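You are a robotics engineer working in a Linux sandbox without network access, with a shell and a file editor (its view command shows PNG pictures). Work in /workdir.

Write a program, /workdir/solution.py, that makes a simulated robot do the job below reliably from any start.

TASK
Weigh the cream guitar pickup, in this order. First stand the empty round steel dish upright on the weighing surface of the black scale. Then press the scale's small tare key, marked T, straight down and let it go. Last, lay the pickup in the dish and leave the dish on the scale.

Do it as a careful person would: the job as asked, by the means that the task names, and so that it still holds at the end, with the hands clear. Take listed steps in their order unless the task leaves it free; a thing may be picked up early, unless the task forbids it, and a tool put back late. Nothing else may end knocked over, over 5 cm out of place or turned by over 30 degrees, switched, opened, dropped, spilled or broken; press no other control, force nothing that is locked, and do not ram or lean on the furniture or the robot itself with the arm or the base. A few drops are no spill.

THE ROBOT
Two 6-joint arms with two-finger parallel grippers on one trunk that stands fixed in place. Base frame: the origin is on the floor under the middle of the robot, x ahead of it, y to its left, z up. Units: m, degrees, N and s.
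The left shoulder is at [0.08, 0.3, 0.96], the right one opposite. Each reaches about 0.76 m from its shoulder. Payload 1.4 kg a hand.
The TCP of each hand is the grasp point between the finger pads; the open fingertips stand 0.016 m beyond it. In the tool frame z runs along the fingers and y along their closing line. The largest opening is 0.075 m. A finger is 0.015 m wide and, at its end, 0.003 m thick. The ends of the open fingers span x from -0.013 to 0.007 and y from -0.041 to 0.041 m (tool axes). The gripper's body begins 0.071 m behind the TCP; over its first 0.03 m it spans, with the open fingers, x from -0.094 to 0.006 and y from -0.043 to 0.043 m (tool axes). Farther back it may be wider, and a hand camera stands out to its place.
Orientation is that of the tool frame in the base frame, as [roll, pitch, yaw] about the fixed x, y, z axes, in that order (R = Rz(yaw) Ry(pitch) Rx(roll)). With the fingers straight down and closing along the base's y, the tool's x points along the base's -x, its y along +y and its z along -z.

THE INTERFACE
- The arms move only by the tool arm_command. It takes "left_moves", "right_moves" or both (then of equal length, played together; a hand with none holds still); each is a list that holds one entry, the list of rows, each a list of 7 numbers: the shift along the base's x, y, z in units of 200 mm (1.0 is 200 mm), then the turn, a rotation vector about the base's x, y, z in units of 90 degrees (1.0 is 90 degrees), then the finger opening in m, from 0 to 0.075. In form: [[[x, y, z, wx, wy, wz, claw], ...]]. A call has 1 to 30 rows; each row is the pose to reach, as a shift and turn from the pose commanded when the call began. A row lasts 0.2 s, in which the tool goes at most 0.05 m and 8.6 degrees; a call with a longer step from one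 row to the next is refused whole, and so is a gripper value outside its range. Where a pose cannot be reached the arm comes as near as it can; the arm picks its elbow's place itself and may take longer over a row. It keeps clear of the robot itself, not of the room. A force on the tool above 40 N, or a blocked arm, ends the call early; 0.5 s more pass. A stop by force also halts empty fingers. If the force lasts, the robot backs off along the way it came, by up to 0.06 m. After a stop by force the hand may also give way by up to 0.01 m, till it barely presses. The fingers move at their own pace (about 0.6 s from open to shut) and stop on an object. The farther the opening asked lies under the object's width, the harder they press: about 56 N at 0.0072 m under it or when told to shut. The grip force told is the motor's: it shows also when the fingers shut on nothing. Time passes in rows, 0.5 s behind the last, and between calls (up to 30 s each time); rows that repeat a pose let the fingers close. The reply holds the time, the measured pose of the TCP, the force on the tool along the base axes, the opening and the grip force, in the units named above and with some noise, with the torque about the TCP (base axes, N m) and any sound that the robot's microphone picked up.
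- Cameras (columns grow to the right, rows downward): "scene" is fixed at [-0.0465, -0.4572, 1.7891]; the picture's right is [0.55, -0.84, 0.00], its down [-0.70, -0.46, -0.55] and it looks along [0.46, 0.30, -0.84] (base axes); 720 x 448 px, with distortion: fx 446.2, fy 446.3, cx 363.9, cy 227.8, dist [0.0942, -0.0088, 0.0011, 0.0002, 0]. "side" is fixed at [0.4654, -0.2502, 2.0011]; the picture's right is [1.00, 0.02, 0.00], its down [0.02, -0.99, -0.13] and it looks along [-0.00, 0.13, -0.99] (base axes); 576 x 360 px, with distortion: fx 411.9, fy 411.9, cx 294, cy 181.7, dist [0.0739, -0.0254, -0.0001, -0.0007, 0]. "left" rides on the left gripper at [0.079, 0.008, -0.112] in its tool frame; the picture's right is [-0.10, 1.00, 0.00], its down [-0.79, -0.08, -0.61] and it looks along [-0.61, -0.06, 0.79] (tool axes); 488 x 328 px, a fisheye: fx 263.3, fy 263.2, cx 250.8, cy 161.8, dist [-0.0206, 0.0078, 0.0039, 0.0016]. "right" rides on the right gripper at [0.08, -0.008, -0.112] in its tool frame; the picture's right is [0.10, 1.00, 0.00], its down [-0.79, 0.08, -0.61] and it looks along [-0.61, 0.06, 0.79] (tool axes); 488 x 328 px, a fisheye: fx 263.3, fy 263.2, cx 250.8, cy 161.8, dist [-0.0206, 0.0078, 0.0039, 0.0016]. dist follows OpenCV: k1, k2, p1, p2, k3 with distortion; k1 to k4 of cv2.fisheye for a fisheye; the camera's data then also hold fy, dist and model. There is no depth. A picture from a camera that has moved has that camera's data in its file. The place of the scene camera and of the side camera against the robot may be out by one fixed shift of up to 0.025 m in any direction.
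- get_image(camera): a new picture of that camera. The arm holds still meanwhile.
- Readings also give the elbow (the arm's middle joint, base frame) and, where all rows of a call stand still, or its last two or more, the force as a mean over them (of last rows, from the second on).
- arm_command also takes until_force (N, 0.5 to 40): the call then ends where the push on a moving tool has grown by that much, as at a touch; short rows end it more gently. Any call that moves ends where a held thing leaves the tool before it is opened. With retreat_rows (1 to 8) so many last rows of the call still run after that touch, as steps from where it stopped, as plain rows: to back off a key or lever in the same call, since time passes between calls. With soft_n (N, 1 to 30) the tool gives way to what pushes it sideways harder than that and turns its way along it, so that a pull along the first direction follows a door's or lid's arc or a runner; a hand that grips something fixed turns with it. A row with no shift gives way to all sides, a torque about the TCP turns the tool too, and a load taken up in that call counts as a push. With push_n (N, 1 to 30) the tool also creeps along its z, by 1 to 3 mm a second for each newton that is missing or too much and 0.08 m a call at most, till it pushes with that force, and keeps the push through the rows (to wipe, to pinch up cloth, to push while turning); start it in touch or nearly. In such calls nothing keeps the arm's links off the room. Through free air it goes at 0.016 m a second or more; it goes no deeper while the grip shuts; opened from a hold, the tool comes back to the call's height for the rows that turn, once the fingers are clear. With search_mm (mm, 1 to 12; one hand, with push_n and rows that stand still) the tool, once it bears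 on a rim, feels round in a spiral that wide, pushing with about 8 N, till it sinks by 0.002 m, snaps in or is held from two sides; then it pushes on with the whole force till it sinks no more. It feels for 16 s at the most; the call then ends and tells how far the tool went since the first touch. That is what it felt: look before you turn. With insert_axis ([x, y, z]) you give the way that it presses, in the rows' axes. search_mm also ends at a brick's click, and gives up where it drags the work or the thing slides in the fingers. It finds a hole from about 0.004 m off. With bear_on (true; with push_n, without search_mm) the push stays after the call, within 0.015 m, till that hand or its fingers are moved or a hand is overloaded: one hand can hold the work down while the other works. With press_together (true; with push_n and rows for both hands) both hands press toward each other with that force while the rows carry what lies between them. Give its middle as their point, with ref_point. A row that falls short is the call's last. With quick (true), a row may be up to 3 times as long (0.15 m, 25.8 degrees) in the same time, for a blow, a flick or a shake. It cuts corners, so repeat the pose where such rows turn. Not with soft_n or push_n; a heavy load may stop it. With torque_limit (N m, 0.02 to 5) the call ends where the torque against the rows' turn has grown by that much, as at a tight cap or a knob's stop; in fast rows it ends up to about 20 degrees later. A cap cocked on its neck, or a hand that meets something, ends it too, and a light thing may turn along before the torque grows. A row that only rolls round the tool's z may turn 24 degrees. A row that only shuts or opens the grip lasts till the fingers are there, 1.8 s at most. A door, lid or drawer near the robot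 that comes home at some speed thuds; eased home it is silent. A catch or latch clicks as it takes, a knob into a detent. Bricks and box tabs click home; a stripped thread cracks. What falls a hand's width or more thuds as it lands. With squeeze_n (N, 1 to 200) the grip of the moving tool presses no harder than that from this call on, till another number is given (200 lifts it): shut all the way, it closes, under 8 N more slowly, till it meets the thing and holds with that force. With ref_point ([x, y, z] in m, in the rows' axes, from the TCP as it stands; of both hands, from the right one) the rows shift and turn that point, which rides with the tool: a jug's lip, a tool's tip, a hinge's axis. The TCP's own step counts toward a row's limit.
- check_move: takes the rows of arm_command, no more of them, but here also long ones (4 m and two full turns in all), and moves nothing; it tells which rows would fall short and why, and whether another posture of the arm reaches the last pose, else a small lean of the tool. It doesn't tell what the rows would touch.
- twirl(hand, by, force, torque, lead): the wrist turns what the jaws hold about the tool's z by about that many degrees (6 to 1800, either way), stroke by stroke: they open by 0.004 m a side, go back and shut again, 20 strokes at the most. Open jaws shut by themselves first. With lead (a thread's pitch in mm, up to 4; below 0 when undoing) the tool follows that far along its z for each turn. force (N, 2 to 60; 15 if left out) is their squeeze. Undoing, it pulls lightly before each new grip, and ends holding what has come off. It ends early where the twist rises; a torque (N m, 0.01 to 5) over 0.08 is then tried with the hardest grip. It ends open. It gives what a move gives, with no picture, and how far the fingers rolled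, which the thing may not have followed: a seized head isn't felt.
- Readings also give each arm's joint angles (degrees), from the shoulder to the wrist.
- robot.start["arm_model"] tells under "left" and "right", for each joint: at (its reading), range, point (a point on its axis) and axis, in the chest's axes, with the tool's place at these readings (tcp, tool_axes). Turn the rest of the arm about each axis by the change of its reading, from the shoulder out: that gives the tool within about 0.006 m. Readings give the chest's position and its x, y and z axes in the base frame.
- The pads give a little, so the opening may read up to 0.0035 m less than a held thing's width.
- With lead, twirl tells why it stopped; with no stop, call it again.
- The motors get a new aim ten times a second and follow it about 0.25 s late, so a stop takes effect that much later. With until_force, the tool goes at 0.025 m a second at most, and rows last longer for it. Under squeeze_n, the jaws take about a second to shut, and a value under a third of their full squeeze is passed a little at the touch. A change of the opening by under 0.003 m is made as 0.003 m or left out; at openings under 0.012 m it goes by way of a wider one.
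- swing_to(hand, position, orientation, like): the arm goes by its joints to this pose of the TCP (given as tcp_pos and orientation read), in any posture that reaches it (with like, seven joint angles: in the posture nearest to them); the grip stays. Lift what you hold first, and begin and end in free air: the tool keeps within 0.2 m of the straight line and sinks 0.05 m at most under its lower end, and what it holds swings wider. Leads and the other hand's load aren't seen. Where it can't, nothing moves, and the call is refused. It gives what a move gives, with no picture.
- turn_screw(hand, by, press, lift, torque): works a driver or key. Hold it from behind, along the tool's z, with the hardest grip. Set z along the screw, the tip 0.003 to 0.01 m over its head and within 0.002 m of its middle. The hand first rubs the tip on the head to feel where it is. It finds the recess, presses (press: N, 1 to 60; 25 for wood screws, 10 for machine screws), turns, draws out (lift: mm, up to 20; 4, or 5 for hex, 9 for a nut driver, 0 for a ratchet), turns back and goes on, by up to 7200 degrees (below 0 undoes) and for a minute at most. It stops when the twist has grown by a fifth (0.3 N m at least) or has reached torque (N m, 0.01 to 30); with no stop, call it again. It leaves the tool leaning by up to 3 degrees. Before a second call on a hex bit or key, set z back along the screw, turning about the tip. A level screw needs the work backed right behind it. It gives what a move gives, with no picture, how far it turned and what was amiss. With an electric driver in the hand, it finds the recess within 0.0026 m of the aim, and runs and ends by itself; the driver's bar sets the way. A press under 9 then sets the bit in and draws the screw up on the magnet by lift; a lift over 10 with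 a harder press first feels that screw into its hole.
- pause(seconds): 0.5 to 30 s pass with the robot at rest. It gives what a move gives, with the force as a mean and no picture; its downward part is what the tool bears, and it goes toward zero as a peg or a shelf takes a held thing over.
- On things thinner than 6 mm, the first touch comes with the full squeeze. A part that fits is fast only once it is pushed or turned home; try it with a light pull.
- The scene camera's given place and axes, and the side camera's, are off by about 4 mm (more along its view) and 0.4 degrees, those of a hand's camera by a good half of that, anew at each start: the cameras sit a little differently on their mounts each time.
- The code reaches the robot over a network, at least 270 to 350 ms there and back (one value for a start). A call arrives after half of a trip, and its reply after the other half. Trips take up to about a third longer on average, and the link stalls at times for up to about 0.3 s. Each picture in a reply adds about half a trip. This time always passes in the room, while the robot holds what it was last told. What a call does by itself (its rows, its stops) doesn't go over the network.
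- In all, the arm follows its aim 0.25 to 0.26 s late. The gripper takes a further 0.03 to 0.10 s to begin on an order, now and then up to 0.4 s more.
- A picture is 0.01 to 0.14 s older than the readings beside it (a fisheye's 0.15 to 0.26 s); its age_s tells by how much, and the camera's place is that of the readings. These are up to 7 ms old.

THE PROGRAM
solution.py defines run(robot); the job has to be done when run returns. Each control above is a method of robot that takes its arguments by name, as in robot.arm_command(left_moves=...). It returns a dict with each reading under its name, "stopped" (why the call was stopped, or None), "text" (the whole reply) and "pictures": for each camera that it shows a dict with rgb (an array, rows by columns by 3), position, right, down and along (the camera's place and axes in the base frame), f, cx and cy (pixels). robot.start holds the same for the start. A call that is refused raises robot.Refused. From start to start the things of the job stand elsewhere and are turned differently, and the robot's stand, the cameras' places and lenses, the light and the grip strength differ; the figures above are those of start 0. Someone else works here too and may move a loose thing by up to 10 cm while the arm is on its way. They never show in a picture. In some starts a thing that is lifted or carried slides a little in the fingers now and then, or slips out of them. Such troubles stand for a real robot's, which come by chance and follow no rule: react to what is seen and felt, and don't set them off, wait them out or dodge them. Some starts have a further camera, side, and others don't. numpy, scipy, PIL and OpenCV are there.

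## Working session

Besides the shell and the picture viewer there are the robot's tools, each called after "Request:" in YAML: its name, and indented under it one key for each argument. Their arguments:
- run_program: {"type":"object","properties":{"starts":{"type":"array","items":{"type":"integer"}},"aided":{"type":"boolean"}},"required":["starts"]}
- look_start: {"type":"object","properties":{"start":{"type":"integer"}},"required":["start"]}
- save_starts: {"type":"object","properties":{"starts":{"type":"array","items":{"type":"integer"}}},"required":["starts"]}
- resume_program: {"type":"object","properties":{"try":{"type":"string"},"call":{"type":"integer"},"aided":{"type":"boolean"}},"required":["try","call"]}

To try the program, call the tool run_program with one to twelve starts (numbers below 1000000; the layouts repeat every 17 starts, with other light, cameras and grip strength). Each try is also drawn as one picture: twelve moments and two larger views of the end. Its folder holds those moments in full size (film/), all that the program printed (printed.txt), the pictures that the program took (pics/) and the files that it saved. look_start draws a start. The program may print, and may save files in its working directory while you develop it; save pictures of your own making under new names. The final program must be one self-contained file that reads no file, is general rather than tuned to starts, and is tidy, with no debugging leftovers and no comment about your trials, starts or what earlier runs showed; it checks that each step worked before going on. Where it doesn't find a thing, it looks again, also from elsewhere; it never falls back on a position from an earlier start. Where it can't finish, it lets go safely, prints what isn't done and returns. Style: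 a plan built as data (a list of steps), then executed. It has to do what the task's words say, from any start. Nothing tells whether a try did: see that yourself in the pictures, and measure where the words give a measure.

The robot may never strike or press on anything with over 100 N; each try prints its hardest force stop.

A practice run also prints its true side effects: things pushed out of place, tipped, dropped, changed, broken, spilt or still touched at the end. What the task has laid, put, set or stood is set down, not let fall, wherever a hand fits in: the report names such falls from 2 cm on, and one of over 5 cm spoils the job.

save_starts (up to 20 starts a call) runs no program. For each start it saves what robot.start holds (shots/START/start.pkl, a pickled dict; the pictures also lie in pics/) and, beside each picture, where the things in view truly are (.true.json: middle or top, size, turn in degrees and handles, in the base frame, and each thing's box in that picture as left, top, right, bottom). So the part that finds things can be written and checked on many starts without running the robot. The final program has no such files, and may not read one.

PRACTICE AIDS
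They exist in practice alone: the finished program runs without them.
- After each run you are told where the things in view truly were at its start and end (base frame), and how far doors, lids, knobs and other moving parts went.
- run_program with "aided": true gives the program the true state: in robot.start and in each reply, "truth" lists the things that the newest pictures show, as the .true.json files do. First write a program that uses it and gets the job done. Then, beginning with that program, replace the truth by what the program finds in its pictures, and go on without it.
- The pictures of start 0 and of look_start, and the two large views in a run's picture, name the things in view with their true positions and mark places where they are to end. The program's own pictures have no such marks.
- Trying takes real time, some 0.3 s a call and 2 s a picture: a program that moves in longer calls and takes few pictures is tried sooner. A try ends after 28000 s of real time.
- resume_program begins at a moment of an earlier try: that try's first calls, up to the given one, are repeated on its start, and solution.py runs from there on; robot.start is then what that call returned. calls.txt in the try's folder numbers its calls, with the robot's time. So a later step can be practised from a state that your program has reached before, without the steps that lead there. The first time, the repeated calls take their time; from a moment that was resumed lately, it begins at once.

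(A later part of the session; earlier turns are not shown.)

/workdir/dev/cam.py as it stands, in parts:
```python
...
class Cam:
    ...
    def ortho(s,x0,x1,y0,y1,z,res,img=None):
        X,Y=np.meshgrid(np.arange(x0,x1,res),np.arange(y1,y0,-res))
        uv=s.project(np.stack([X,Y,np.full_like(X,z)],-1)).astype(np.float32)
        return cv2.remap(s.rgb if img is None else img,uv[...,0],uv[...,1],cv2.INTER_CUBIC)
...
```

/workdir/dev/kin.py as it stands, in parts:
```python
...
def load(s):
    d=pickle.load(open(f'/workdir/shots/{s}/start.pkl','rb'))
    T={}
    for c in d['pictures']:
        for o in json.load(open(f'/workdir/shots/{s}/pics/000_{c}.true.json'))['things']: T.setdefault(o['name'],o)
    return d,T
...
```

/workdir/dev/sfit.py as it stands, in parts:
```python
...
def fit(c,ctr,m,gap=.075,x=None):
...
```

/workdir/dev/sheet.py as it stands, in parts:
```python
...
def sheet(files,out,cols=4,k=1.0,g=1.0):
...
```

View /workdir/view/s.png

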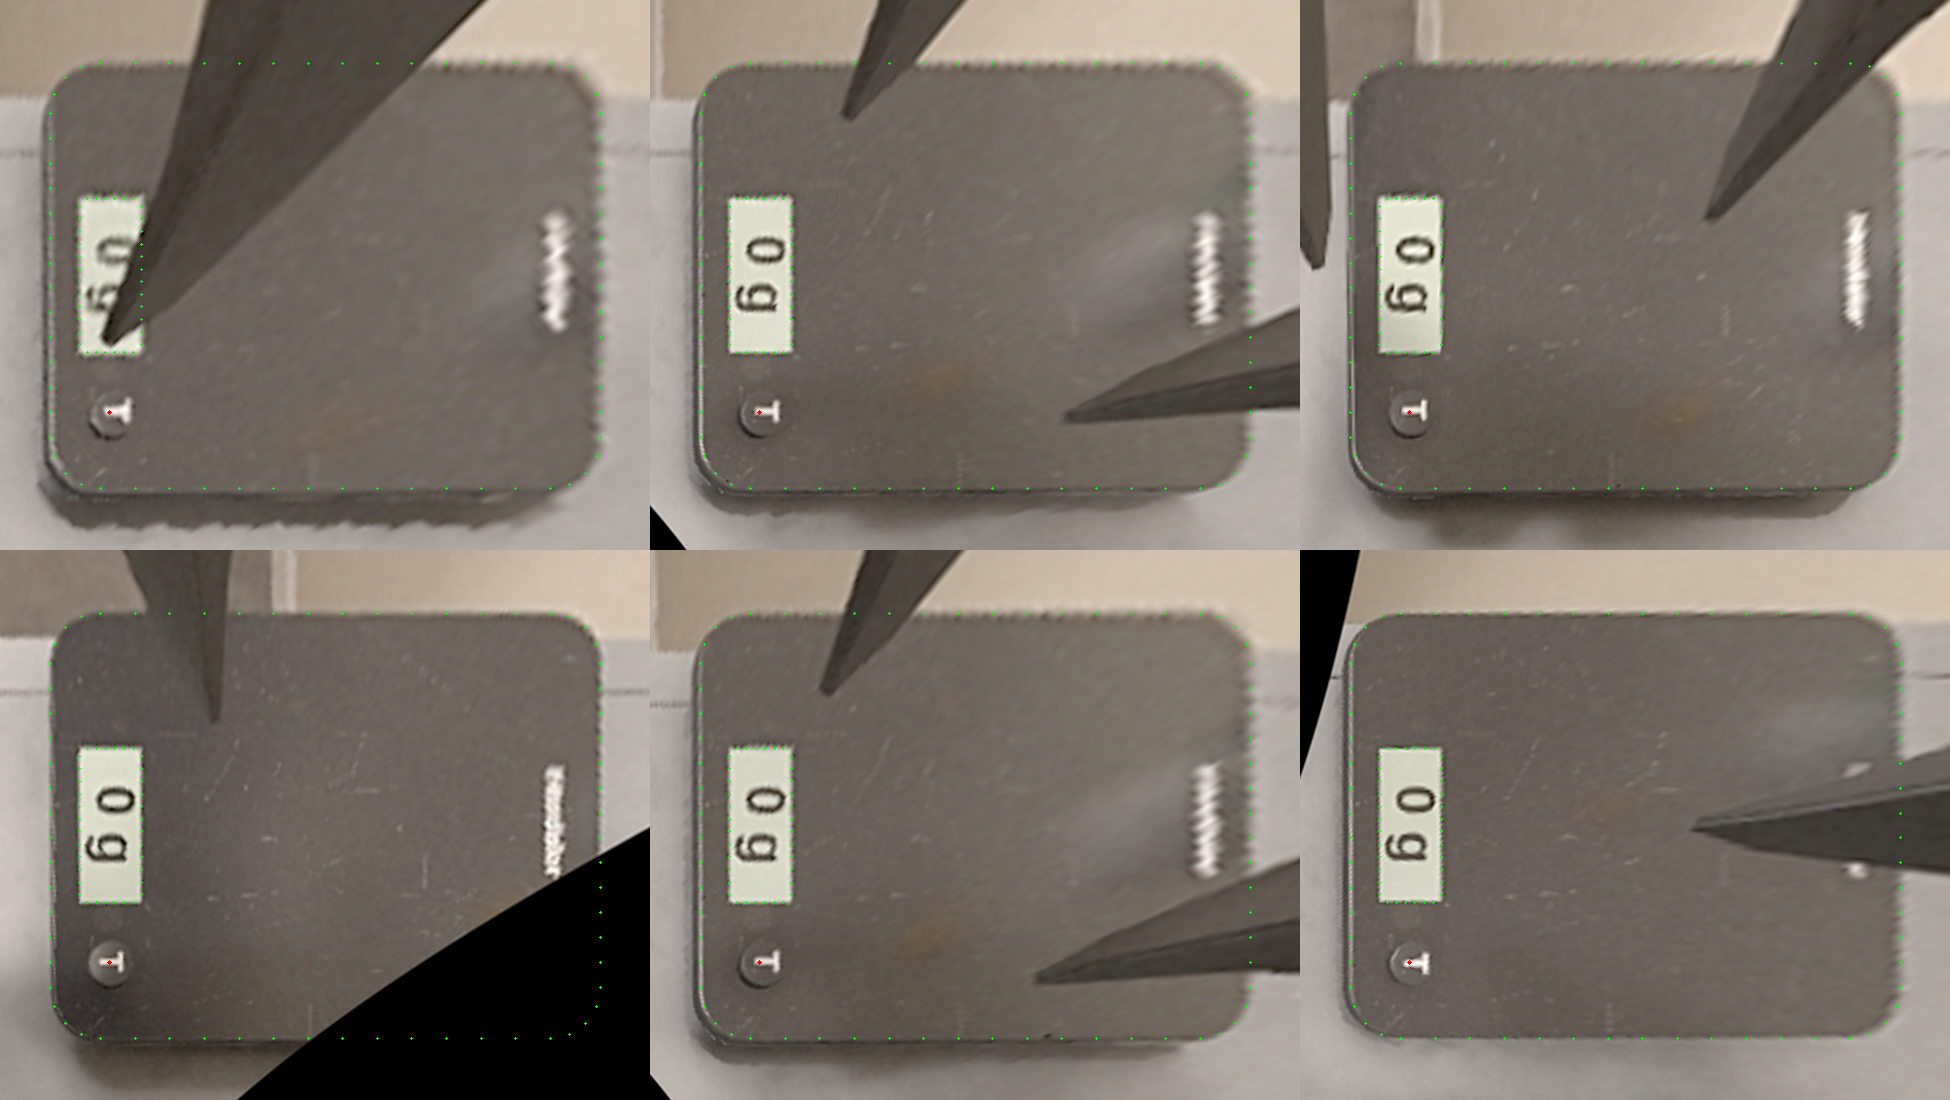

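```bash
cd /workdir/dev && cat > core0.py <<'EOF'
import copy
import numpy as np
import cv2
from scipy.spatial.transform import Rotation

UP = np.array([0.0, 0.0, 1.0])
FINGERS_DOWN = np.diag([-1.0, 1.0, -1.0])


def unit(v):
    v = np.asarray(v, float)
    return v / np.maximum(np.linalg.norm(v, axis=-1, keepdims=True), 1e-12)


def turn(axis, degrees):
    """Rotation matrices about one axis, for one angle or an array of angles."""
    x, y, z = unit(axis)
    k = np.array([[0, -z, y], [z, 0, -x], [-y, x, 0]])
    a = np.radians(degrees)[..., None, None]
    return np.eye(3) + np.sin(a) * k + (1 - np.cos(a)) * (k @ k)


def apply(R, v):
    return (R @ np.asarray(v, float)[..., None])[..., 0]


def transposed(R):
    return np.swapaxes(R, -1, -2)


def angle_about(axis, a, b):
    """Signed angle in degrees that turns a to b about the axis."""
    return np.degrees(np.arctan2(np.cross(a, b) @ axis, (a * b).sum(-1) - (a @ axis) * (b @ axis)))


def wrapped(degrees, period=360.0):
    return (degrees + period / 2) % period - period / 2


class Chain:
    """Forward and inverse kinematics of one arm, for single poses or arrays of them."""

    def __init__(self, start, side):
        model = start["arm_model"][side]
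        chest, axes = np.array(start["chest position"]), np.array(start["chest axes"])
        used = [i for i, axis in enumerate(model["axis"]) if np.linalg.norm(axis) > 0.5]
        self.at = np.array(model["at"])[used]
        self.low, self.high = np.array(model["range"])[used].T
        self.points = chest + np.array(model["point"])[used] @ axes
        self.axes = unit(np.array(model["axis"])[used] @ axes)
        self.tcp = chest + np.array(model["tcp"]) @ axes
        self.tool = Rotation.from_matrix((np.array(model["tool_axes"]) @ axes).T).as_matrix()
        self.wrist = self.points[5] + self.axes[5] * ((self.points[4] - self.points[5]) @ self.axes[5])

    def links(self, q):
        """The motion (rotation, shift) of each link from the model's posture to q."""
        q = np.asarray(q, float)
        R, t, moved = np.eye(3), np.zeros(3), []
        for i, (point, axis) in enumerate(zip(self.points, self.axes)):
            step = turn(axis, q[..., i] - self.at[i])
            t = t + apply(R, point - apply(step, point))
            R = R @ step
            moved.append((R, t))
        return moved

    def forward(self, q):
        R, t = self.links(q)[-1]
        return apply(R, self.tcp) + t, R @ self.tool

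    def inverse(self, p, R):
        """Joint angles for tool poses, and the degrees left to the nearest limit (below 0: out of reach)."""
        pt, ax = self.points, self.axes
        total = R @ self.tool.T
        wrist = p + apply(total, self.wrist - self.tcp) - pt[0]
        swing = angle_about(ax[0], self.wrist - pt[0], wrist)
        back = turn(ax[0], -swing)
        total, wrist = back @ total, apply(back, wrist) + pt[0]
        along = apply(total, ax[5])
        rest = angle_about(ax[4], ax[1], ax[5])
        yaw = np.sign(rest) * np.degrees(np.arccos(np.clip(along @ ax[1], -1, 1))) - rest
        pitch = angle_about(ax[1], apply(turn(ax[4], yaw), ax[5]), along)
        pitched = turn(ax[1], pitch)
        roll = angle_about(ax[5], ax[4], apply(transposed(pitched @ turn(ax[4], yaw)) @ total, ax[4]))
        span = wrist - apply(pitched, self.wrist - pt[3]) - pt[1]
        upper, lower = pt[2] - pt[1], pt[3] - pt[2]
        u, v = np.linalg.norm(upper), np.linalg.norm(lower)
        cosine = ((span * span).sum(-1) - u * u - v * v) / (2 * u * v)
        bend, bent = np.degrees(np.arccos(np.clip(cosine, -1, 1))), angle_about(ax[1], upper, lower)
        elbow = np.sign(bent) * bend - bent
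        shoulder = angle_about(ax[1], upper + apply(turn(ax[1], elbow), lower), span)
        q = wrapped(self.at + np.stack([swing, shoulder, elbow, pitch - shoulder - elbow, yaw, roll], -1))
        spare = np.minimum(q - self.low, self.high - q).min(-1)
        return q, np.minimum(spare, np.where(cosine < 1, bend / 4, 1 - cosine - 1e-3))
EOF
cat > explore2.py <<'EOF'
import pickle
def ori(p,tilt,roll,side=0):
    az=np.degrees(np.arctan2(p[1]+.3,p[0]-.06))
    return turn(UP,az)@turn([0,1,0],-tilt)@turn([1,0,0],side)@turn(UP,roll)@FINGERS_DOWN
class H:
    def __init__(s,robot):
        s.r=robot; s.last=robot.start; s.gap=0.075; s.log=[]; s.ch=Chain(robot.start,'right')
        s.T={o['name']:o for o in robot.start['truth']}
    def pose(s):
        return np.array(s.last['right_tcp_pos']),Rotation.from_euler('xyz',s.last['right_orientation'],degrees=True).as_matrix()
    def send(s,P,Rs,hold=1,**kw):
        p0,R0=s.pose()
        rows=[[*((p-p0)/.2),*(Rotation.from_matrix(R@R0.T).as_rotvec(degrees=True)/90),s.gap] for p,R in zip(P,Rs)]
        rows+=[rows[-1]]*hold
        s.last=s.r.arm_command(right_moves=[[[float(v) for v in r] for r in rows]],**kw)
        p1,R1=s.pose()
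        extra=[l for l in s.last['text'].split('\n') if not l.startswith(('left_','right_','chest','time','right joints'))]
        print('go',np.round(P[-1],3),'err',np.round((p1-P[-1])*1e3,1),np.round(Rotation.from_matrix(R1@Rs[-1].T).as_rotvec(degrees=True),1),'F',s.last['right_ft_force'],'gap',s.last['right_finger_gap'],s.last['stopped'],extra)
    def go(s,p,R=None,gap=None,hold=1,joint=True,step=.03,**kw):
        p0,R0=s.pose(); p=np.array(p,float)
        if R is None: R=R0
        if gap is not None: s.gap=gap
        q0,_=s.ch.inverse(p0,R0); q1,m=s.ch.inverse(p,R)
        n=int(min(29-hold,max(1,np.ceil(np.linalg.norm(p-p0)/step),np.ceil(Rotation.from_matrix(R@R0.T).magnitude()/np.radians(6)))))
        t=np.arange(1,n+1)[:,None]/n
        P,Rs=s.ch.forward(q0+t*(q1-q0))
        if not joint: P=p0+t*(p-p0)
        else: P[:,2]=np.maximum(P[:,2],p0[2]+t[:,0]*(p[2]-p0[2]))
        s.send(P,Rs,hold,**kw)
    def snap(s,tag,cams=('right',)):
        for c in cams:
            r=s.r.get_image(camera=c)
            s.log.append((tag,c,r,s.last))
    def save(s):
        pickle.dump(s.log,open('log.pkl','wb'))
EOF
cat core0.py explore2.py > ../solution.py; cat >> ../solution.py <<'EOF'
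def run(robot):
    h=H(robot); rng=np.random.default_rng(int(robot.start['right_tcp_pos'][0]*1e4))
    p,R=h.pose(); h.go(p+[0,0,0.11],joint=False)
    p=[.42,-.35,1.03]; h.go(p,ori(p,15,0))
    key=np.array(h.T['bench scale tare button']['centre']); disp=key+[0,.055,0]
    n=0; last=0
    while n<16:
        p=key+rng.uniform([-.12,-.16,.07],[.08,.1,.14]); roll=rng.uniform(-110,110); R=ori(p,rng.uniform(5,42),roll,rng.uniform(-12,12))
        q,m=h.ch.inverse(p,R)
        if m<4 or abs(roll-last)>100: continue
        ok=True
        for pt in (disp,disp+[.09,0,0]):
            X=R.T@(pt-p)-[.08,-.008,-.112]; u=X@[.1,1,0]; v=X@[-.79,.08,-.61]; w=X@[-.61,.06,.79]
            ok&=abs(np.degrees(np.arctan2(u,w)))<36 and -28<np.degrees(np.arctan2(v,w))<(-9 if pt is disp else 5)
        if not ok or (p+R@[.08,0,-.112])[2]<.99: continue
        h.go(p,R); h.snap('scale'); n+=1; last=roll
    h.save()
EOF
python3 - <<'EOF'
from core0 import *
import pickle
d=pickle.load(open('../shots/0/start.pkl','rb')); ch=Chain(d,'right')
L=pickle.load(open('../runs/002_start0/log.pkl','rb'))
for _,_,_,r in L[::2]:
    p=np.array(r['right_tcp_pos']); R=Rotation.from_euler('xyz',r['right_orientation'],degrees=True).as_matrix()
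    q,m=ch.inverse(p,R); pp,RR=ch.forward(q)
    print(np.round(q-np.delete(r['right_joint angles'],2),2),round(float(m),1),np.abs(pp-p).max().round(5),np.abs(RR-R).max().round(5))
EOF
```

```text
[ 0.03  0.04 -0.07  0.06  0.08  0.03] 0.1 0.0 0.0
[ 0.05 -0.   -0.08  0.06 -0.06  0.06] 0.4 1e-05 0.0
[ 0.03 -0.07  0.09 -0.12  0.02  0.03] 6.2 1e-05 0.0
[-0.03  0.13 -0.11  0.04  0.03 -0.05] 10.4 1e-05 0.0
[ 0.06  0.12 -0.07  0.11  0.01 -0.04] 6.6 1e-05 0.0
[ 0.    0.01  0.01 -0.02  0.07  0.05] 12.0 1e-05 0.0
[-0.05  0.09 -0.11  0.12  0.02  0.  ] 17.2 0.0 0.0
[ 0.05 -0.05  0.02 -0.06  0.   -0.01] 17.3 0.0 0.0
```

Request:
run_program:
  starts: [1,4,7,16]
  aided: true

```text
start 1: the program ran to its end; ended at 65 s after 34 calls; force stops 0; side effects: none; picture: runs/003_start1/film.png
truly, at the start (base frame, m): steel parts dish middle [0.636, -0.367, 0.921], turned -14.0 degrees; bench scale pan top [0.608, 0.016, 0.918], turned -90.0 degrees; bench scale tare button middle [0.504, -0.039, 0.919], slid to -0.0 (shut 0.0, open 0.002); cream humbucker pickup middle [0.687, -0.21, 0.909], turned 98.0 degrees; parts dish top [0.636, -0.367, 0.914], turned -14.0 degrees; bench scale middle [0.59, 0.016, 0.909], turned -90.0 degrees
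truly, at the end (base frame, m): steel parts dish middle [0.636, -0.367, 0.921], turned -14.0 degrees; bench scale pan top [0.608, 0.016, 0.918], turned -90.0 degrees; bench scale tare button middle [0.504, -0.039, 0.919], slid to -0.0 (shut 0.0, open 0.002); cream humbucker pickup middle [0.687, -0.21, 0.909], turned 98.0 degrees; parts dish top [0.636, -0.367, 0.914], turned -14.0 degrees; bench scale middle [0.59, 0.016, 0.909], turned -90.0 degrees; black control knob middle [0.794, -0.265, 0.993], turned -180.0 degrees; potentiometer middle [0.794, -0.265, 1.073], turned 180.0 degrees; neck screw middle [0.778, -0.268, 0.915], turned -171.0 degrees; third left parts cabinet drawer middle [0.813, -0.264, 1.002], slid to 0.0 (shut 0.0, open 0.125); second left parts cabinet drawer middle [0.813, -0.264, 1.075], slid to 0.0 (shut 0.0, open 0.125); water bottle middle [0.81, 0.086, 1.006], turned -180.0 degrees; bottom left parts cabinet drawer middle [0.813, -0.264, 0.929], slid to 0.0 (shut 0.0, open 0.125); black control knob middle [0.829, -0.265, 0.993], turned -180.0 degrees; lid middle [0.81, 0.086, 1.11], turned -180.0 degrees; top left parts cabinet drawer middle [0.813, -0.264, 1.148], slid to 0.0 (shut 0.0, open 0.125)
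truly, parts that move: bench scale tare button slides from 0 (shut) to 2 (open) mm: -0 at the start, -0 to -0 on the way, -0 at the end; third second parts cabinet drawer slides from 0 (shut) to 125 (open) mm: 0 at the start, 0 to 0 on the way, 0 at the end; second second parts cabinet drawer slides from 0 (shut) to 125 (open) mm: 0 at the start, 0 to 0 on the way, 0 at the end; third left parts cabinet drawer slides from 0 (shut) to 125 (open) mm: 0 at the start, 0 to 0 on the way, 0 at the end; second left parts cabinet drawer slides from 0 (shut) to 125 (open) mm: 0 at the start, 0 to 0 on the way, 0 at the end; bottom second parts cabinet drawer slides from 0 (shut) to 125 (open) mm: 0 at the start, 0 to 0 on the way, 0 at the end; top left parts cabinet drawer slides from 0 (shut) to 125 (open) mm: 0 at the start, 0 to 0 on the way, 0 at the end; bottom left parts cabinet drawer slides from 0 (shut) to 125 (open) mm: 0 at the start, 0 to 0 on the way, 0 at the end
go [ 0.267 -0.588  0.998] err [ 0.7  1.9 -4. ] [ 0.4  0.3 -0.1] F [1.0, -1.1, -0.9] gap 0.075 None []
go [ 0.42 -0.35  1.03] err [-2.5 -0.8 -1.8] [-0.1  0.8  0.2] F [0.9, 0.0, -0.7] gap 0.075 None []
go [ 0.424 -0.09   1.046] err [ 1.8 -0.8  3.5] [1.  0.8 0.5] F [4.0, 3.8, 2.7] gap 0.075 None []
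go [ 0.449 -0.121  1.051] err [-0.4 -1.3  3.2] [-0.8 -0.8  0.3] F [-4.5, -2.0, -3.1] gap 0.075 None []
go [ 0.474 -0.081  1.051] err [ 1.2 -0.8  1.2] [ 0.1  0.1 -1. ] F [-0.5, -0.8, -0.2] gap 0.075 None []
go [ 0.421 -0.08   1.027] err [-0.6  2.7 -5.3] [-0.1  0.1  1.2] F [4.4, 1.9, 2.4] gap 0.075 None []
go [ 0.401 -0.085  1.026] err [-0.2  0.1  0.6] [-0.4  0.3 -0.2] F [3.4, 2.0, 2.0] gap 0.075 None []
go [ 0.461 -0.026  1.05 ] err [-0.6 -3.4  5.1] [-0.3 -1.  -0.6] F [-8.5, -4.7, -4.9] gap 0.075 None []
go [ 0.463 -0.031  1.048] err [ 1.5  3.1 -8.2] [-0.9  1.2 -0.3] F [5.4, 2.9, 2.9] gap 0.075 None []
go [ 0.423 -0.11   1.013] err [-0.6 -0.3  2.5] [0.6 1.1 0.4] F [3.7, 2.3, 2.2] gap 0.075 None []
go [0.439 0.041 1.013] err [ 1.3 -3.   7.8] [ 0.7 -1.2 -0.2] F [0.0, -0.3, 0.8] gap 0.075 None []
go [ 0.443 -0.093  1.005] err [-1.4  5.2 -7.3] [0.8 0.4 0.9] F [5.4, 2.7, 1.6] gap 0.075 None []
go [0.421 0.025 1.037] err [ 1.7 -4.  -2.7] [-0.1  0.6 -1.2] F [6.8, 3.7, 1.5] gap 0.075 None []
go [0.408 0.01  1.011] err [0.  0.8 1.1] [-0.3 -0.2  0.9] F [3.1, 2.1, 2.2] gap 0.075 None []
go [ 0.421 -0.011  1.039] err [-3.3  1.4  5.2] [-0.2 -0.9  0.1] F [1.5, 2.1, 2.3] gap 0.075 None []
go [ 0.436 -0.03   0.995] err [-0.6 -0.7  1.7] [-0.1 -0.  -1. ] F [-0.9, 0.0, 0.8] gap 0.075 None []
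go [ 0.404 -0.066  1.042] err [ 3.3  2.9 -3.8] [ 0.1 -0.1  1.1] F [4.0, 2.1, 1.9] gap 0.075 None []
go [ 0.502 -0.098  1.034] err [-6.  -2.1  2.7] [ 1.   0.2 -0.2] F [-3.0, -1.4, -1.4] gap 0.075 None []

start 4: the program ran to its end; ended at 56 s after 34 calls; force stops 0; side effects: none; picture: runs/003_start4/film.png
truly, at the start (base frame, m): steel parts dish middle [0.614, -0.358, 0.921], turned 29.0 degrees; bench scale pan top [0.572, -0.02, 0.918], turned -90.0 degrees; bench scale tare button middle [0.468, -0.075, 0.919], slid to -0.0 (shut 0.0, open 0.002); cream humbucker pickup middle [0.501, -0.218, 0.909], turned 178.0 degrees; parts dish top [0.614, -0.358, 0.914], turned 29.0 degrees; bench scale middle [0.554, -0.02, 0.909], turned -90.0 degrees
truly, at the end (base frame, m): steel parts dish middle [0.614, -0.358, 0.921], turned 29.0 degrees; bench scale pan top [0.572, -0.02, 0.918], turned -90.0 degrees; bench scale tare button middle [0.468, -0.075, 0.919], slid to -0.0 (shut 0.0, open 0.002); cream humbucker pickup middle [0.501, -0.218, 0.909], turned 178.0 degrees; parts dish top [0.614, -0.358, 0.914], turned 29.0 degrees; bench scale middle [0.554, -0.02, 0.909], turned -90.0 degrees; water bottle middle [0.774, 0.05, 1.006], turned -180.0 degrees; lid middle [0.774, 0.05, 1.11], turned 180.0 degrees
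truly, parts that move: bench scale tare button slides from 0 (shut) to 2 (open) mm: -0 at the start, -0 to -0 on the way, -0 at the end; third second parts cabinet drawer slides from 0 (shut) to 125 (open) mm: 0 at the start, 0 to 0 on the way, 0 at the end; second second parts cabinet drawer slides from 0 (shut) to 125 (open) mm: 0 at the start, 0 to 0 on the way, 0 at the end; third left parts cabinet drawer slides from 0 (shut) to 125 (open) mm: 0 at the start, 0 to 0 on the way, 0 at the end; second left parts cabinet drawer slides from 0 (shut) to 125 (open) mm: 0 at the start, 0 to 0 on the way, 0 at the end; bottom second parts cabinet drawer slides from 0 (shut) to 125 (open) mm: 0 at the start, 0 to 0 on the way, 0 at the end; third third parts cabinet drawer slides from 0 (shut) to 125 (open) mm: 0 at the start, 0 to 0 on the way, 0 at the end; bottom left parts cabinet drawer slides from 0 (shut) to 125 (open) mm: 0 at the start, 0 to 0 on the way, 0 at the end
go [ 0.251 -0.6    0.993] err [-0.1  2.5 -5.7] [0.9 0.7 0.1] F [0.1, 1.3, -1.4] gap 0.0749 None []
go [ 0.42 -0.35  1.03] err [-1.7 -0.9  0.8] [-0.6  0.9 -0.2] F [0.8, -0.8, -1.9] gap 0.0749 None []
go [ 0.383 -0.052  1.005] err [ 3.2 -2.6  2.3] [ 0.1 -0.9 -0.3] F [3.8, 2.3, 1.5] gap 0.0749 None []
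go [ 0.372 -0.162  1.05 ] err [-0.2  3.   0.3] [ 0.7 -0.3  0.4] F [2.8, 2.6, 2.4] gap 0.0749 None []
go [ 0.447 -0.036  1.027] err [-0.4 -7.4  2.7] [-0.8 -0.6 -0.3] F [-4.8, -3.4, -2.7] gap 0.0749 None []
go [ 0.441 -0.211  1.002] err [ 1.8  5.3 -2.2] [ 0.2  1.3 -0.3] F [3.5, 0.8, 1.5] gap 0.0749 None []
go [ 0.396 -0.085  1.006] err [-3.6 -1.   3.2] [0.9 0.2 0.1] F [-2.6, -2.9, -1.5] gap 0.0749 None []
go [ 0.399 -0.02   1.035] err [-1.1 -0.7  1.5] [-0.2  0.3  0.9] F [-3.5, -3.2, -3.0] gap 0.0749 None []
go [ 0.495 -0.07   1.012] err [-1.4  1.2  3. ] [-0.2 -0.2 -0.6] F [4.5, 1.6, 3.3] gap 0.0749 None []
go [ 0.359 -0.048  1.047] err [ 3.1  2.7 -8. ] [-0.2  0.1  0.1] F [3.5, 1.1, 0.9] gap 0.0749 None []
go [ 0.426 -0.047  1.013] err [ 1.3 -0.9  3.2] [ 0.   0.3 -0. ] F [2.4, 2.2, 1.8] gap 0.0749 None []
go [ 0.511 -0.013  0.997] err [-2.8 -1.   3.2] [ 1.  -0.  -0.1] F [-5.4, -5.6, -2.5] gap 0.0749 None []
go [ 0.433 -0.074  1.004] err [ 3.4  1.1 -4.1] [-1.6  0.2  0.6] F [3.5, 3.0, 0.8] gap 0.0749 None []
go [ 0.387 -0.017  1.051] err [-3.3 -1.3  0.2] [-0.1 -0.4 -0.4] F [2.4, 1.6, 1.6] gap 0.0749 None []
go [ 0.392 -0.033  1.024] err [-0.4 -0.5  1.2] [-0.  -0.  -0.6] F [-5.3, -2.9, -2.5] gap 0.0749 None []
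go [ 0.439 -0.088  1.017] err [0.5 2.2 0.2] [0.6 0.  0.5] F [-4.8, -1.9, -1.9] gap 0.0749 None []
go [ 0.391 -0.07   1.026] err [ 2.  -1.7 -5.2] [ 0.1  0.4 -0.8] F [3.7, 2.3, 2.8] gap 0.0749 None []
go [0.352 0.024 1.035] err [-0.7 -3.5  5.5] [-0.5 -0.8  0.1] F [-4.0, -5.8, -4.2] gap 0.0749 None []

start 7: the program ran to its end; ended at 61 s after 34 calls; force stops 0; side effects: none; picture: runs/003_start7/film.png
truly, at the start (base frame, m): steel parts dish middle [0.524, -0.393, 0.921], turned -161.0 degrees; bench scale pan top [0.608, -0.061, 0.918], turned -90.0 degrees; bench scale tare button middle [0.504, -0.116, 0.919], slid to -0.0 (shut 0.0, open 0.002); cream humbucker pickup middle [0.571, -0.197, 0.909], turned -154.0 degrees; parts dish top [0.524, -0.393, 0.914], turned -161.0 degrees; bench scale middle [0.59, -0.061, 0.909], turned -90.0 degrees
truly, at the end (base frame, m): steel parts dish middle [0.524, -0.393, 0.921], turned -161.0 degrees; bench scale pan top [0.608, -0.061, 0.918], turned -90.0 degrees; bench scale tare button middle [0.504, -0.116, 0.919], slid to -0.0 (shut 0.0, open 0.002); cream humbucker pickup middle [0.571, -0.197, 0.909], turned -154.0 degrees; parts dish top [0.524, -0.393, 0.914], turned -161.0 degrees; bench scale middle [0.59, -0.061, 0.909], turned -90.0 degrees; water bottle middle [0.81, 0.009, 1.006], turned -180.0 degrees; neck screw middle [0.778, -0.268, 0.915], turned -171.0 degrees; lid middle [0.81, 0.009, 1.11], turned 180.0 degrees; third left parts cabinet drawer middle [0.813, -0.264, 1.002], slid to 0.0 (shut 0.0, open 0.125); second left parts cabinet drawer middle [0.813, -0.264, 1.075], slid to 0.0 (shut 0.0, open 0.125); bottom left parts cabinet drawer middle [0.813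, -0.264, 0.929], slid to 0.0 (shut 0.0, open 0.125); top left parts cabinet drawer middle [0.813, -0.264, 1.148], slid to 0.0 (shut 0.0, open 0.125)
truly, parts that move: bench scale tare button slides from 0 (shut) to 2 (open) mm: -0 at the start, -0 to -0 on the way, -0 at the end; third second parts cabinet drawer slides from 0 (shut) to 125 (open) mm: 0 at the start, 0 to 0 on the way, 0 at the end; second second parts cabinet drawer slides from 0 (shut) to 125 (open) mm: 0 at the start, 0 to 0 on the way, 0 at the end; third left parts cabinet drawer slides from 0 (shut) to 125 (open) mm: 0 at the start, 0 to 0 on the way, 0 at the end; second left parts cabinet drawer slides from 0 (shut) to 125 (open) mm: 0 at the start, 0 to 0 on the way, 0 at the end; bottom second parts cabinet drawer slides from 0 (shut) to 125 (open) mm: 0 at the start, 0 to 0 on the way, 0 at the end; bottom left parts cabinet drawer slides from 0 (shut) to 125 (open) mm: 0 at the start, 0 to 0 on the way, 0 at the end; top left parts cabinet drawer slides from 0 (shut) to 125 (open) mm: 0 at the start, 0 to 0 on the way, 0 at the end
go [ 0.238 -0.603  0.996] err [ 0.   1.5 -3.8] [ 0.6  0.4 -0.1] F [-1.3, 0.7, -2.2] gap 0.075 None []
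go [ 0.42 -0.35  1.03] err [-1.2 -1.4 -0.4] [-0.4  0.5  0.2] F [2.1, -0.3, 1.0] gap 0.075 None []
go [ 0.454 -0.048  1.011] err [ 0.9 -1.5  9.6] [ 1.  -0.8 -0.6] F [0.6, -0.2, 1.5] gap 0.075 None []
go [ 0.402 -0.127  1.037] err [ 1.5  1.8 -7. ] [-0.6  0.7 -0. ] F [2.6, 1.2, 0.5] gap 0.075 None []
go [ 0.563 -0.128  1.006] err [-4.6 -0.7  3.4] [-1.  -0.4  0.1] F [-6.0, -2.3, -2.7] gap 0.075 None []
go [ 0.429 -0.093  1.035] err [ 7.2 -0.4 -5.9] [-0.5 -0.3 -0.6] F [4.3, 0.8, 1.2] gap 0.075 None []
go [ 0.451 -0.036  1.032] err [-2.6  0.1  0.7] [ 0.2  0.9 -0.3] F [6.8, 2.5, 0.9] gap 0.075 None []
go [ 0.456 -0.059  1.016] err [-1.3  2.8  7.8] [ 1.  -1.1  0.6] F [0.0, 0.6, 0.9] gap 0.075 None []
go [ 0.39  -0.233  1.029] err [ 2.9 -1.5 -4.9] [-0.9  0.2 -0.8] F [1.5, 0.7, 1.2] gap 0.075 None []
go [ 0.479 -0.083  1.   ] err [-3.7 -0.8  2.1] [0.6 0.4 0. ] F [-4.4, -3.3, -2.6] gap 0.075 None []
go [ 0.446 -0.017  1.031] err [ 1.2  0.  -7.4] [-1.2  0.7  1.2] F [-1.0, -0.7, -2.6] gap 0.075 None []
go [ 0.435 -0.084  1.014] err [-0.5  2.8  2.6] [0.9 1.4 0.1] F [3.3, 2.1, 2.4] gap 0.075 None []
go [ 0.446 -0.147  1.042] err [-2.6 -0.9  4.6] [-0.3 -0.9  0.8] F [-4.1, -0.9, -2.8] gap 0.075 None []
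go [ 0.435 -0.147  1.017] err [ 3.9 -1.1 -4.1] [-1.   1.1 -0.3] F [4.0, 2.3, 1.3] gap 0.075 None []
go [ 0.562 -0.06   1.027] err [-1.4 -3.9  6.3] [ 0.9  0.2 -0.5] F [-3.7, -1.9, -1.8] gap 0.075 None []
go [ 0.439 -0.174  1.01 ] err [ 2.8  4.4 -6.5] [-0.4  0.1  0.7] F [4.8, 1.7, 1.8] gap 0.075 None []
go [ 0.432 -0.138  1.045] err [-0.4 -0.4  0.5] [-0.  -0.4 -0. ] F [2.5, 1.8, 2.1] gap 0.075 None []
go [ 0.444 -0.106  0.994] err [-1.9 -0.8  9.1] [ 1.2 -0.5 -0.7] F [0.3, -0.3, 2.3] gap 0.075 None []

start 16: the program ran to its end; ended at 60 s after 34 calls; force stops 0; side effects: none; picture: runs/003_start16/film.png
truly, at the start (base frame, m): steel parts dish middle [0.57, -0.362, 0.921], turned -96.0 degrees; bench scale pan top [0.664, -0.02, 0.918], turned -90.0 degrees; bench scale tare button middle [0.56, -0.075, 0.919], slid to -0.0 (shut 0.0, open 0.002); cream humbucker pickup middle [0.693, -0.285, 0.909], turned 90.0 degrees; parts dish top [0.57, -0.362, 0.914], turned -96.0 degrees; bench scale middle [0.646, -0.02, 0.909], turned -90.0 degrees
truly, at the end (base frame, m): steel parts dish middle [0.57, -0.362, 0.921], turned -96.0 degrees; bench scale pan top [0.664, -0.02, 0.918], turned -90.0 degrees; bench scale tare button middle [0.56, -0.075, 0.919], slid to -0.0 (shut 0.0, open 0.002); cream humbucker pickup middle [0.693, -0.285, 0.909], turned 90.0 degrees; parts dish top [0.57, -0.362, 0.914], turned -96.0 degrees; bench scale middle [0.646, -0.02, 0.909], turned -90.0 degrees; third left parts cabinet drawer middle [0.813, -0.264, 1.002], slid to 0.0 (shut 0.0, open 0.125); bottom left parts cabinet drawer middle [0.813, -0.264, 0.929], slid to 0.0 (shut 0.0, open 0.125); second left parts cabinet drawer middle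 [0.813, -0.264, 1.075], slid to 0.0 (shut 0.0, open 0.125); water bottle middle [0.866, 0.05, 1.006], turned -180.0 degrees; top left parts cabinet drawer middle [0.813, -0.264, 1.148], slid to 0.0 (shut 0.0, open 0.125); lid middle [0.866, 0.05, 1.11], turned 180.0 degrees; third second parts cabinet drawer middle [0.813, -0.361, 1.002], slid to 0.0 (shut 0.0, open 0.125); bottom second parts cabinet drawer middle [0.813, -0.361, 0.929], slid to 0.0 (shut 0.0, open 0.125); second second parts cabinet drawer middle [0.813, -0.361, 1.075], slid to 0.0 (shut 0.0, open 0.125)
truly, parts that move: bench scale tare button slides from 0 (shut) to 2 (open) mm: -0 at the start, -0 to -0 on the way, -0 at the end; third second parts cabinet drawer slides from 0 (shut) to 125 (open) mm: 0 at the start, 0 to 0 on the way, 0 at the end; second second parts cabinet drawer slides from 0 (shut) to 125 (open) mm: 0 at the start, 0 to 0 on the way, 0 at the end; third left parts cabinet drawer slides from 0 (shut) to 125 (open) mm: 0 at the start, 0 to 0 on the way, 0 at the end; second left parts cabinet drawer slides from 0 (shut) to 125 (open) mm: 0 at the start, 0 to 0 on the way, 0 at the end; bottom second parts cabinet drawer slides from 0 (shut) to 125 (open) mm: 0 at the start, 0 to 0 on the way, 0 at the end; third third parts cabinet drawer slides from 0 (shut) to 125 (open) mm: 0 at the start, 0 to 0 on the way, 0 at the end; bottom left parts cabinet drawer slides from 0 (shut) to 125 (open) mm: 0 at the start, 0 to 0 on the way, 0 at the end
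go [ 0.254 -0.598  0.998] err [ 0.7  0.7 -4.2] [ 0.3  0.3 -0.1] F [-0.7, 2.0, -2.6] gap 0.0751 None []
go [ 0.42 -0.35  1.03] err [-0.7 -0.5 -0. ] [-0.1  0.4  0.2] F [-1.1, 0.2, -2.6] gap 0.0751 None []
go [ 0.478 -0.074  0.99 ] err [ 0.4 -1.1  8.2] [ 0.7 -0.4 -0.3] F [1.1, -0.3, 2.4] gap 0.0751 None []
go [ 0.471 -0.132  1.048] err [-1.8  2.9 -1.7] [ 0.5 -0.7  1. ] F [-3.9, -1.0, -1.5] gap 0.0751 None []
go [ 0.469 -0.042  0.991] err [ 2.2 -1.9 -6.6] [-0.1  1.3 -0. ] F [4.0, 1.1, 1.6] gap 0.0751 None []
go [ 0.494 -0.032  1.024] err [-2.3 -0.1  7. ] [ 0.4 -0.9 -0.6] F [-5.6, -2.2, -2.9] gap 0.0751 None []
go [ 0.488 -0.133  1.01 ] err [ 2.8  2.1 -7. ] [-0.2  1.   0.2] F [2.1, 1.6, 0.9] gap 0.0751 None []
go [ 0.459 -0.059  1.044] err [ 0.5 -2.1 -2.8] [-0.8  0.2 -0.2] F [2.5, 2.0, 1.3] gap 0.0751 None []
go [ 0.562 -0.017  1.   ] err [-3.3 -1.5  9.9] [0.8 1.  0.1] F [-8.0, -6.2, -3.2] gap 0.0751 None []
go [ 0.444 -0.059  1.045] err [ 4.7  3.7 -7.4] [-0.7 -0.6  0.8] F [2.7, 1.9, 0.5] gap 0.0751 None []
go [ 0.472 -0.075  1.051] err [-2.6 -1.2 -0.2] [ 0.   1.2 -0.4] F [4.1, 1.9, 2.5] gap 0.0751 None []
go [ 0.446 -0.205  0.999] err [0.2 0.1 2.2] [-0.9 -0.   0.2] F [3.6, 0.9, 2.1] gap 0.0751 None []
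go [ 0.489 -0.126  0.997] err [-3.8 -2.3  2.7] [ 0.7 -0.  -0.3] F [-3.5, -2.9, -1.1] gap 0.0751 None []
go [ 0.528 -0.018  1.029] err [ 4.4 -1.3  3.3] [-0.4 -1.1 -0.2] F [-5.4, -3.1, -3.9] gap 0.0751 None []
go [ 0.454 -0.073  1.016] err [ 0.9  4.9 -7.9] [0.1 0.7 0.7] F [4.0, 2.6, 1.9] gap 0.0751 None []
go [ 0.47  -0.072  1.043] err [-1.5 -2.3 -0.4] [ 0.3  1.1 -0.6] F [2.5, 1.6, 0.2] gap 0.0751 None []
go [ 0.475 -0.119  1.028] err [-1.5 -0.1  7. ] [ 0.9 -0.5  0.3] F [-8.9, -4.0, -4.7] gap 0.0751 None []
go [ 0.488 -0.071  0.994] err [ 0.9 -1.   0.1] [0.3 0.5 0.6] F [0.8, 0.1, 2.3] gap 0.0751 None []
```

```bash
cd /workdir/dev && cat > errm.py <<'EOF'
from sfit import *; from core0 import Chain; import kin
np.set_printoptions(linewidth=200,suppress=True)
m=np.array([-.0861,.0308,.01235,.0201,.11,.085]); D={}
for s in (1,4,7,16):
    L=pickle.load(open(f'../runs/003_start{s}/log.pkl','rb')); d,T=kin.load(s); ch=Chain(d,'right'); ctr=np.array(T['bench scale']['centre']); ctr[2]=.918
    rows=[]
    for tag,_,r,last in L:
        c=Cam(r['pictures']['right']); x,q,n,ok,sd=fit(c,ctr,m)
        p=np.array(last['right_tcp_pos']); R=Rot.from_euler('xyz',last['right_orientation'],degrees=True).as_matrix()
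        W=Rot.from_rotvec(x[3:]).as_matrix(); pt=W@(p-c.p)+c.p+x[:3]
        q0,_=ch.inverse(p,R); q1,_=ch.inverse(pt,W@R)
        if sd<.5 and ok.sum()>50: rows.append(dict(q=q0,p=p,R=R,pt=pt,Rt=W@R,F=last['right_ft_force'],cp=R.T@(c.p-p)))
        if s in (1,): print(np.round((pt-p)*1e3,1),np.round(np.degrees(x[3:]),1),ok.sum(),round(sd,2),np.round(q0),np.round(q1-q0,1),np.round(R.T@(c.p-p)*1e3,1))
    D[s]=rows
pickle.dump(D,open('err.pkl','wb'))
for s,rows in D.items():
    ch=Chain(kin.load(s)[0],'right'); Q=np.array([r['q'] for r in rows]); Pt=np.array([r['pt'] for r in rows]); Rt=np.array([r['Rt'] for r in rows])
    def res(v):
        p,R=ch.forward(Q+v[:6]); p=p+R@v[6:9]*1e-3+v[9:12]*1e-3
        return np.c_[(Pt-p)*1e3,Rot.from_matrix(Rt@np.swapaxes(R,1,2)).as_rotvec(degrees=True)]
    v=least_squares(lambda v:np.r_[(res(v)*[1,1,1,4,4,4]).ravel(),v[:6]/2,v[6:9]/2,v[9:]/3],np.zeros(12)).x
    print(s,len(rows),'raw mean',np.round(res(v*0).mean(0),1),'sd',np.round(res(v*0).std(0),2),'\n   fit',np.round(v,1),'res',np.round(res(v).std(0),2))
EOF
python3 errm.py
```

```text
[-6.6 -8.7 -5.2] [ 1.1  2.5 -1. ] 66 0.19 [ 38.  -1. 103.  37.  95. -82.] [-1.2 -1.2  1.   1.6 -2.   1.4] [  80.6   -8.9 -111.2]
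[-7.2 -4.8  0.3] [ 1.6  2.3 -1. ] 66 0.2 [ 25.  15.  74.  59.  86. -22.] [-1.1 -0.6  0.1  1.8 -2.1  1.1] [  78.4   -9.1 -111.7]
[-6.3 -9.2 -3.2] [ 1.1  2.6 -1.6] 64 0.17 [ 30.  16.  77.  55.  82. -90.] [-1.3 -0.7  0.7  1.6 -1.8  1.5] [  80.8   -8.9 -111.7]
[-6.7 -4.9 -0.2] [ 1.3  2.4 -1.1] 62 0.19 [30. 16. 80. 54. 84. -5.] [-1.  -0.7  0.6  1.4 -1.9  1.2] [  78.5   -9.2 -111.6]
[-6.5 -4.5  1.2] [ 1.6  2.1 -0.9] 71 0.18 [ 26.  -2. 106.  35.  86.  53.] [-1.  -1.   0.5  1.6 -1.9  1.4] [  78.    -7.5 -111.4]
[-0.8 -6.6  1.9] [ 0.8  1.8 -2.3] 75 0.13 [27. 31. 52. 77. 86. 98.] [-1.  -0.3 -0.   1.4 -1.   1.8] [  78.6   -6.  -112.1]
[-2.8 -4.3  1.3] [ 1.2  2.  -1.7] 79 0.14 [26. 30. 58. 66. 82. 69.] [-0.8 -0.5  0.5  1.  -1.4  1.6] [  78.    -6.9 -111.7]
[-5.3 -5.8 -1.5] [ 1.7  2.3 -0.8] 63 0.22 [27.  7. 94. 44. 85. -8.] [-1.5 -0.5  0.5  1.3 -2.5  0.9] [  78.4   -8.9 -111.7]
[-6.1 -6.7  0.3] [ 0.3  2.7 -1.7] 72 0.15 [ 40.  40.  43.  67.  81. -15.] [-0.7 -0.5  0.3  1.8 -1.2  1.8] [  79.1   -9.7 -111.8]
[-2.1 -4.4  1.6] [ 1.4  1.6 -2.1] 73 0.21 [23. 26. 69. 70. 87. 72.] [-1.1 -0.4  0.5  0.8 -1.6  1.5] [  78.5   -6.7 -111.8]
[-5.6 -6.6  0.3] [ 0.8  2.8 -1.2] 56 0.16 [34. 21. 77. 42. 74. 24.] [-0.9 -0.8  0.8  1.4 -1.5  1.7] [  77.7   -8.4 -112.2]
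[-4.1 -5.9 -1.4] [ 0.8  2.3 -0.9] 64 0.19 [37. 12. 93. 33. 88. 50.] [-0.9 -0.6  0.7  1.2 -1.5  1.4] [  78.    -7.8 -112.1]
[-4.2 -4.3 -0.4] [ 0.8  1.6 -1.6] 78 0.17 [ 37.  15.  80.  57.  98. 104.] [-0.4 -0.7  0.7  1.1 -0.9  1.8] [  78.3   -6.5 -111.4]
[-4.9 -4.6  1.8] [ 1.2  2.3 -1.3] 61 0.16 [28. 23. 79. 49. 79. 40.] [-0.9 -0.6  0.5  1.3 -1.6  1.5] [  77.5   -7.9 -111.4]
[-4.  -4.2  0.6] [ 1.5  1.8 -1.5] 77 0.23 [27. 12. 83. 58. 85. 67.] [-1.  -0.8  0.9  0.7 -1.7  1.4] [  77.9   -7.  -111.5]
[-5.6 -3.  -0.4] [ 2.   2.1 -0.6] 72 0.16 [25. 20. 74. 46. 94.  6.] [-1.  -0.5  0.2  1.4 -2.4  1.4] [  78.3   -8.7 -111.3]
1 16 raw mean [-4.9 -5.5 -0.2  1.2  2.2 -1.3] sd [1.77 1.63 1.85 0.41 0.36 0.46] 
   fit [-0.3 -0.1  0.6  0.6 -1.3  2.   0.3  1.  -2.8  0.8 -5.1  1. ] res [0.81 0.75 0.75 0.23 0.22 0.26]
4 16 raw mean [-1.7  0.9  1.7 -0.6 -1.1  2.4] sd [1.17 0.84 0.66 0.37 0.46 0.18] 
   fit [-0.1  0.1  0.3 -0.9 -0.2 -2.7  0.   1.8 -0.6 -3.8 -0.3  2.6] res [1.04 0.72 0.62 0.19 0.23 0.24]
7 16 raw mean [-4.5  0.4  7.   0.7 -1.2  0. ] sd [1.48 1.66 1.14 0.3  0.24 0.24] 
   fit [ 0.2 -0.3  0.4 -1.5 -0.1  0.3  0.6  2.  -3.3 -5.  -3.   2. ] res [0.95 1.   1.05 0.2  0.19 0.24]
16 16 raw mean [-1.  -2.9  0.8  1.4  0.7 -1.1] sd [2.17 1.44 1.93 0.37 0.44 0.39] 
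   fit [-0.6  0.3  0.1 -0.3 -1.1  1.3 -1.8  1.3 -0.2 -3.2 -3.4  2.2] res [0.76 1.1  0.94 0.34 0.31 0.28]
```

```bash
cd /workdir/dev && cat > mount.py <<'EOF'
from sfit import *; import kin
np.set_printoptions(linewidth=200,suppress=True,precision=4)
ims=[]
for s in (1,4,7,16):
    L=pickle.load(open(f'../runs/003_start{s}/log.pkl','rb'))
    A=[];b=[];Rs=[];Rc=[];I=[]
    for tag,_,r,last in L:
        c=Cam(r['pictures']['right']); p=np.array(last['right_tcp_pos']); R=Rot.from_euler('xyz',last['right_orientation'],degrees=True).as_matrix()
        A.append(np.c_[R,np.eye(3)]); b.append(c.p-p); Rs.append(R); Rc.append(c.R); I.append(c.rgb)
    A=np.vstack(A); b=np.concatenate(b); x=np.linalg.lstsq(A,b,rcond=None)[0]
    M0=Rs[0].T@Rc[0]
    f=lambda v:np.concatenate([Rot.from_matrix(C@(Rot.from_rotvec(v[:3]).as_matrix()@R@M0@Rot.from_rotvec(v[3:]).as_matrix()).T).as_rotvec() for R,C in zip(Rs,Rc)])
    v=least_squares(f,np.zeros(6)).x
    print(s,x*1e3,np.std(A@x-b)*1e3,'rot base',np.degrees(v[:3]),np.degrees(np.std(f(v))),np.degrees(np.std(f(v*0)))); print((M0@Rot.from_rotvec(v[3:]).as_matrix()).T.ravel())
    med=np.median(np.array(I),0).astype(np.uint8)[...,::-1]
    ims.append(cv2.resize(np.hstack([med[110:160,160:205],med[110:160,300:345]]),None,fx=5,fy=5,interpolation=cv2.INTER_NEAREST))
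for im in ims:
    cv2.line(im,(0,68),(220,68),(0,255,0)); cv2.line(im,(230,125),(450,125),(0,255,0)); cv2.line(im,(130,0),(130,100),(0,255,0)); cv2.line(im,(315,60),(315,160),(0,255,0))
sheet(ims,'../view/s.png',4,1,.6)
EOF
python3 mount.py
```

```text
1 [  79.4764   -7.7491 -112.3505    1.8145   -0.2694   -0.0331] 0.19292944091164946 rot base [-0.07  -0.003 -0.001] 0.033134453971545026 0.057970256180413335
[ 0.0983  0.9952 -0.0003 -0.7869  0.0776 -0.6122 -0.6093  0.0604  0.7907]
4 [  79.4091   -7.8843 -111.5713   -0.6268   -1.5322    0.5704] 0.20226462044946728 rot base [ 0.0539  0.0015 -0.0217] 0.034591971319036324 0.0517694784905754
[ 0.0974  0.9952 -0.0006 -0.7868  0.0766 -0.6124 -0.6095  0.0601  0.7905]
7 [  79.4426   -7.7866 -112.1331   -1.5432   -0.6435    0.0909] 0.1392540822468032 rot base [-0.0842  0.0064  0.047 ] 0.032180336162772216 0.05478579470229483
[ 0.0969  0.9953 -0.0002 -0.7871  0.0765 -0.6121 -0.6092  0.0595  0.7908]
16 [  79.5244   -7.8554 -112.4835   -1.2445   -0.0498   -0.167 ] 0.16167957360520968 rot base [0.0612 0.1026 0.0507] 0.040848603582812164 0.09144797860715562
[ 0.0978  0.9952 -0.0001 -0.787   0.0773 -0.6121 -0.6092  0.06    0.7908]
```

View /workdir/view/s.png

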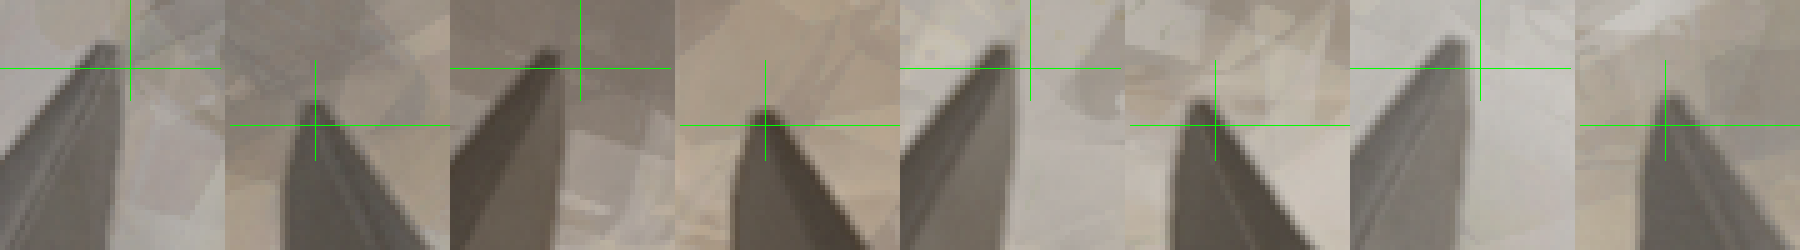

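```bash
cd /workdir/dev && cat > o3.py <<'EOF'
from sfit import *; from core0 import Chain; import kin
m=np.array([-.0861,.0308,.01235,.0201,.11,.085]); ctr=np.array([.59,.03,.918])
L=pickle.load(open('../runs/002_start0/log.pkl','rb')); ch=Chain(kin.load(0)[0],'right')
def rd(i):
    last=L[i][3]; return np.array(last['right_tcp_pos']),Rot.from_euler('xyz',last['right_orientation'],degrees=True).as_matrix()
dq=[]
for i in (4,5,6,7,8):
    c=Cam(L[i][2]['pictures']['right']); x=fit(c,ctr,m)[0]; p,R=rd(i); W=Rot.from_rotvec(x[3:]).as_matrix()
    dq.append(ch.inverse(W@(p-c.p)+c.p+x[:3],W@R)[0]-ch.inverse(p,R)[0])
dq=np.mean(dq,0); print(dq)
def cam(i):
    c=Cam(L[i][2]['pictures']['right']); p,R=rd(i); p1,R1=ch.forward(ch.inverse(p,R)[0]+dq); c.p=p1+R1@R.T@(c.p-p); c.R=R1@R.T@c.R; return c
ims=[]
for i,z in ((11,.942),(12,.942),(11,.902)):
    o=cam(i).ortho(.429,.629,-.477,-.277,z,.2/600)[...,::-1].copy()
    for r in (.06,.074): 
        for t in np.arange(0,6.28,.15): cv2.circle(o,(int(300+r*3000*np.cos(t)),int(300+r*3000*np.sin(t))),1,(0,255,0),-1)
    ims.append(o)
for i in (10,4):
    ims.append(cam(i).ortho(.584,.704,-.23,-.11,.918,.12/600)[...,::-1].copy())
ims.append(cv2.resize(L[12][2]['pictures']['right']['rgb'][0:180,115:295,::-1],(600,600),interpolation=cv2.INTER_CUBIC))
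sheet(ims,'../view/s.png',3,1,.8)
EOF
python3 o3.py
```

```text
[ 1.15446229 -5.14773242  8.47461116 -6.05929907  0.97244839 -1.56059199]
```

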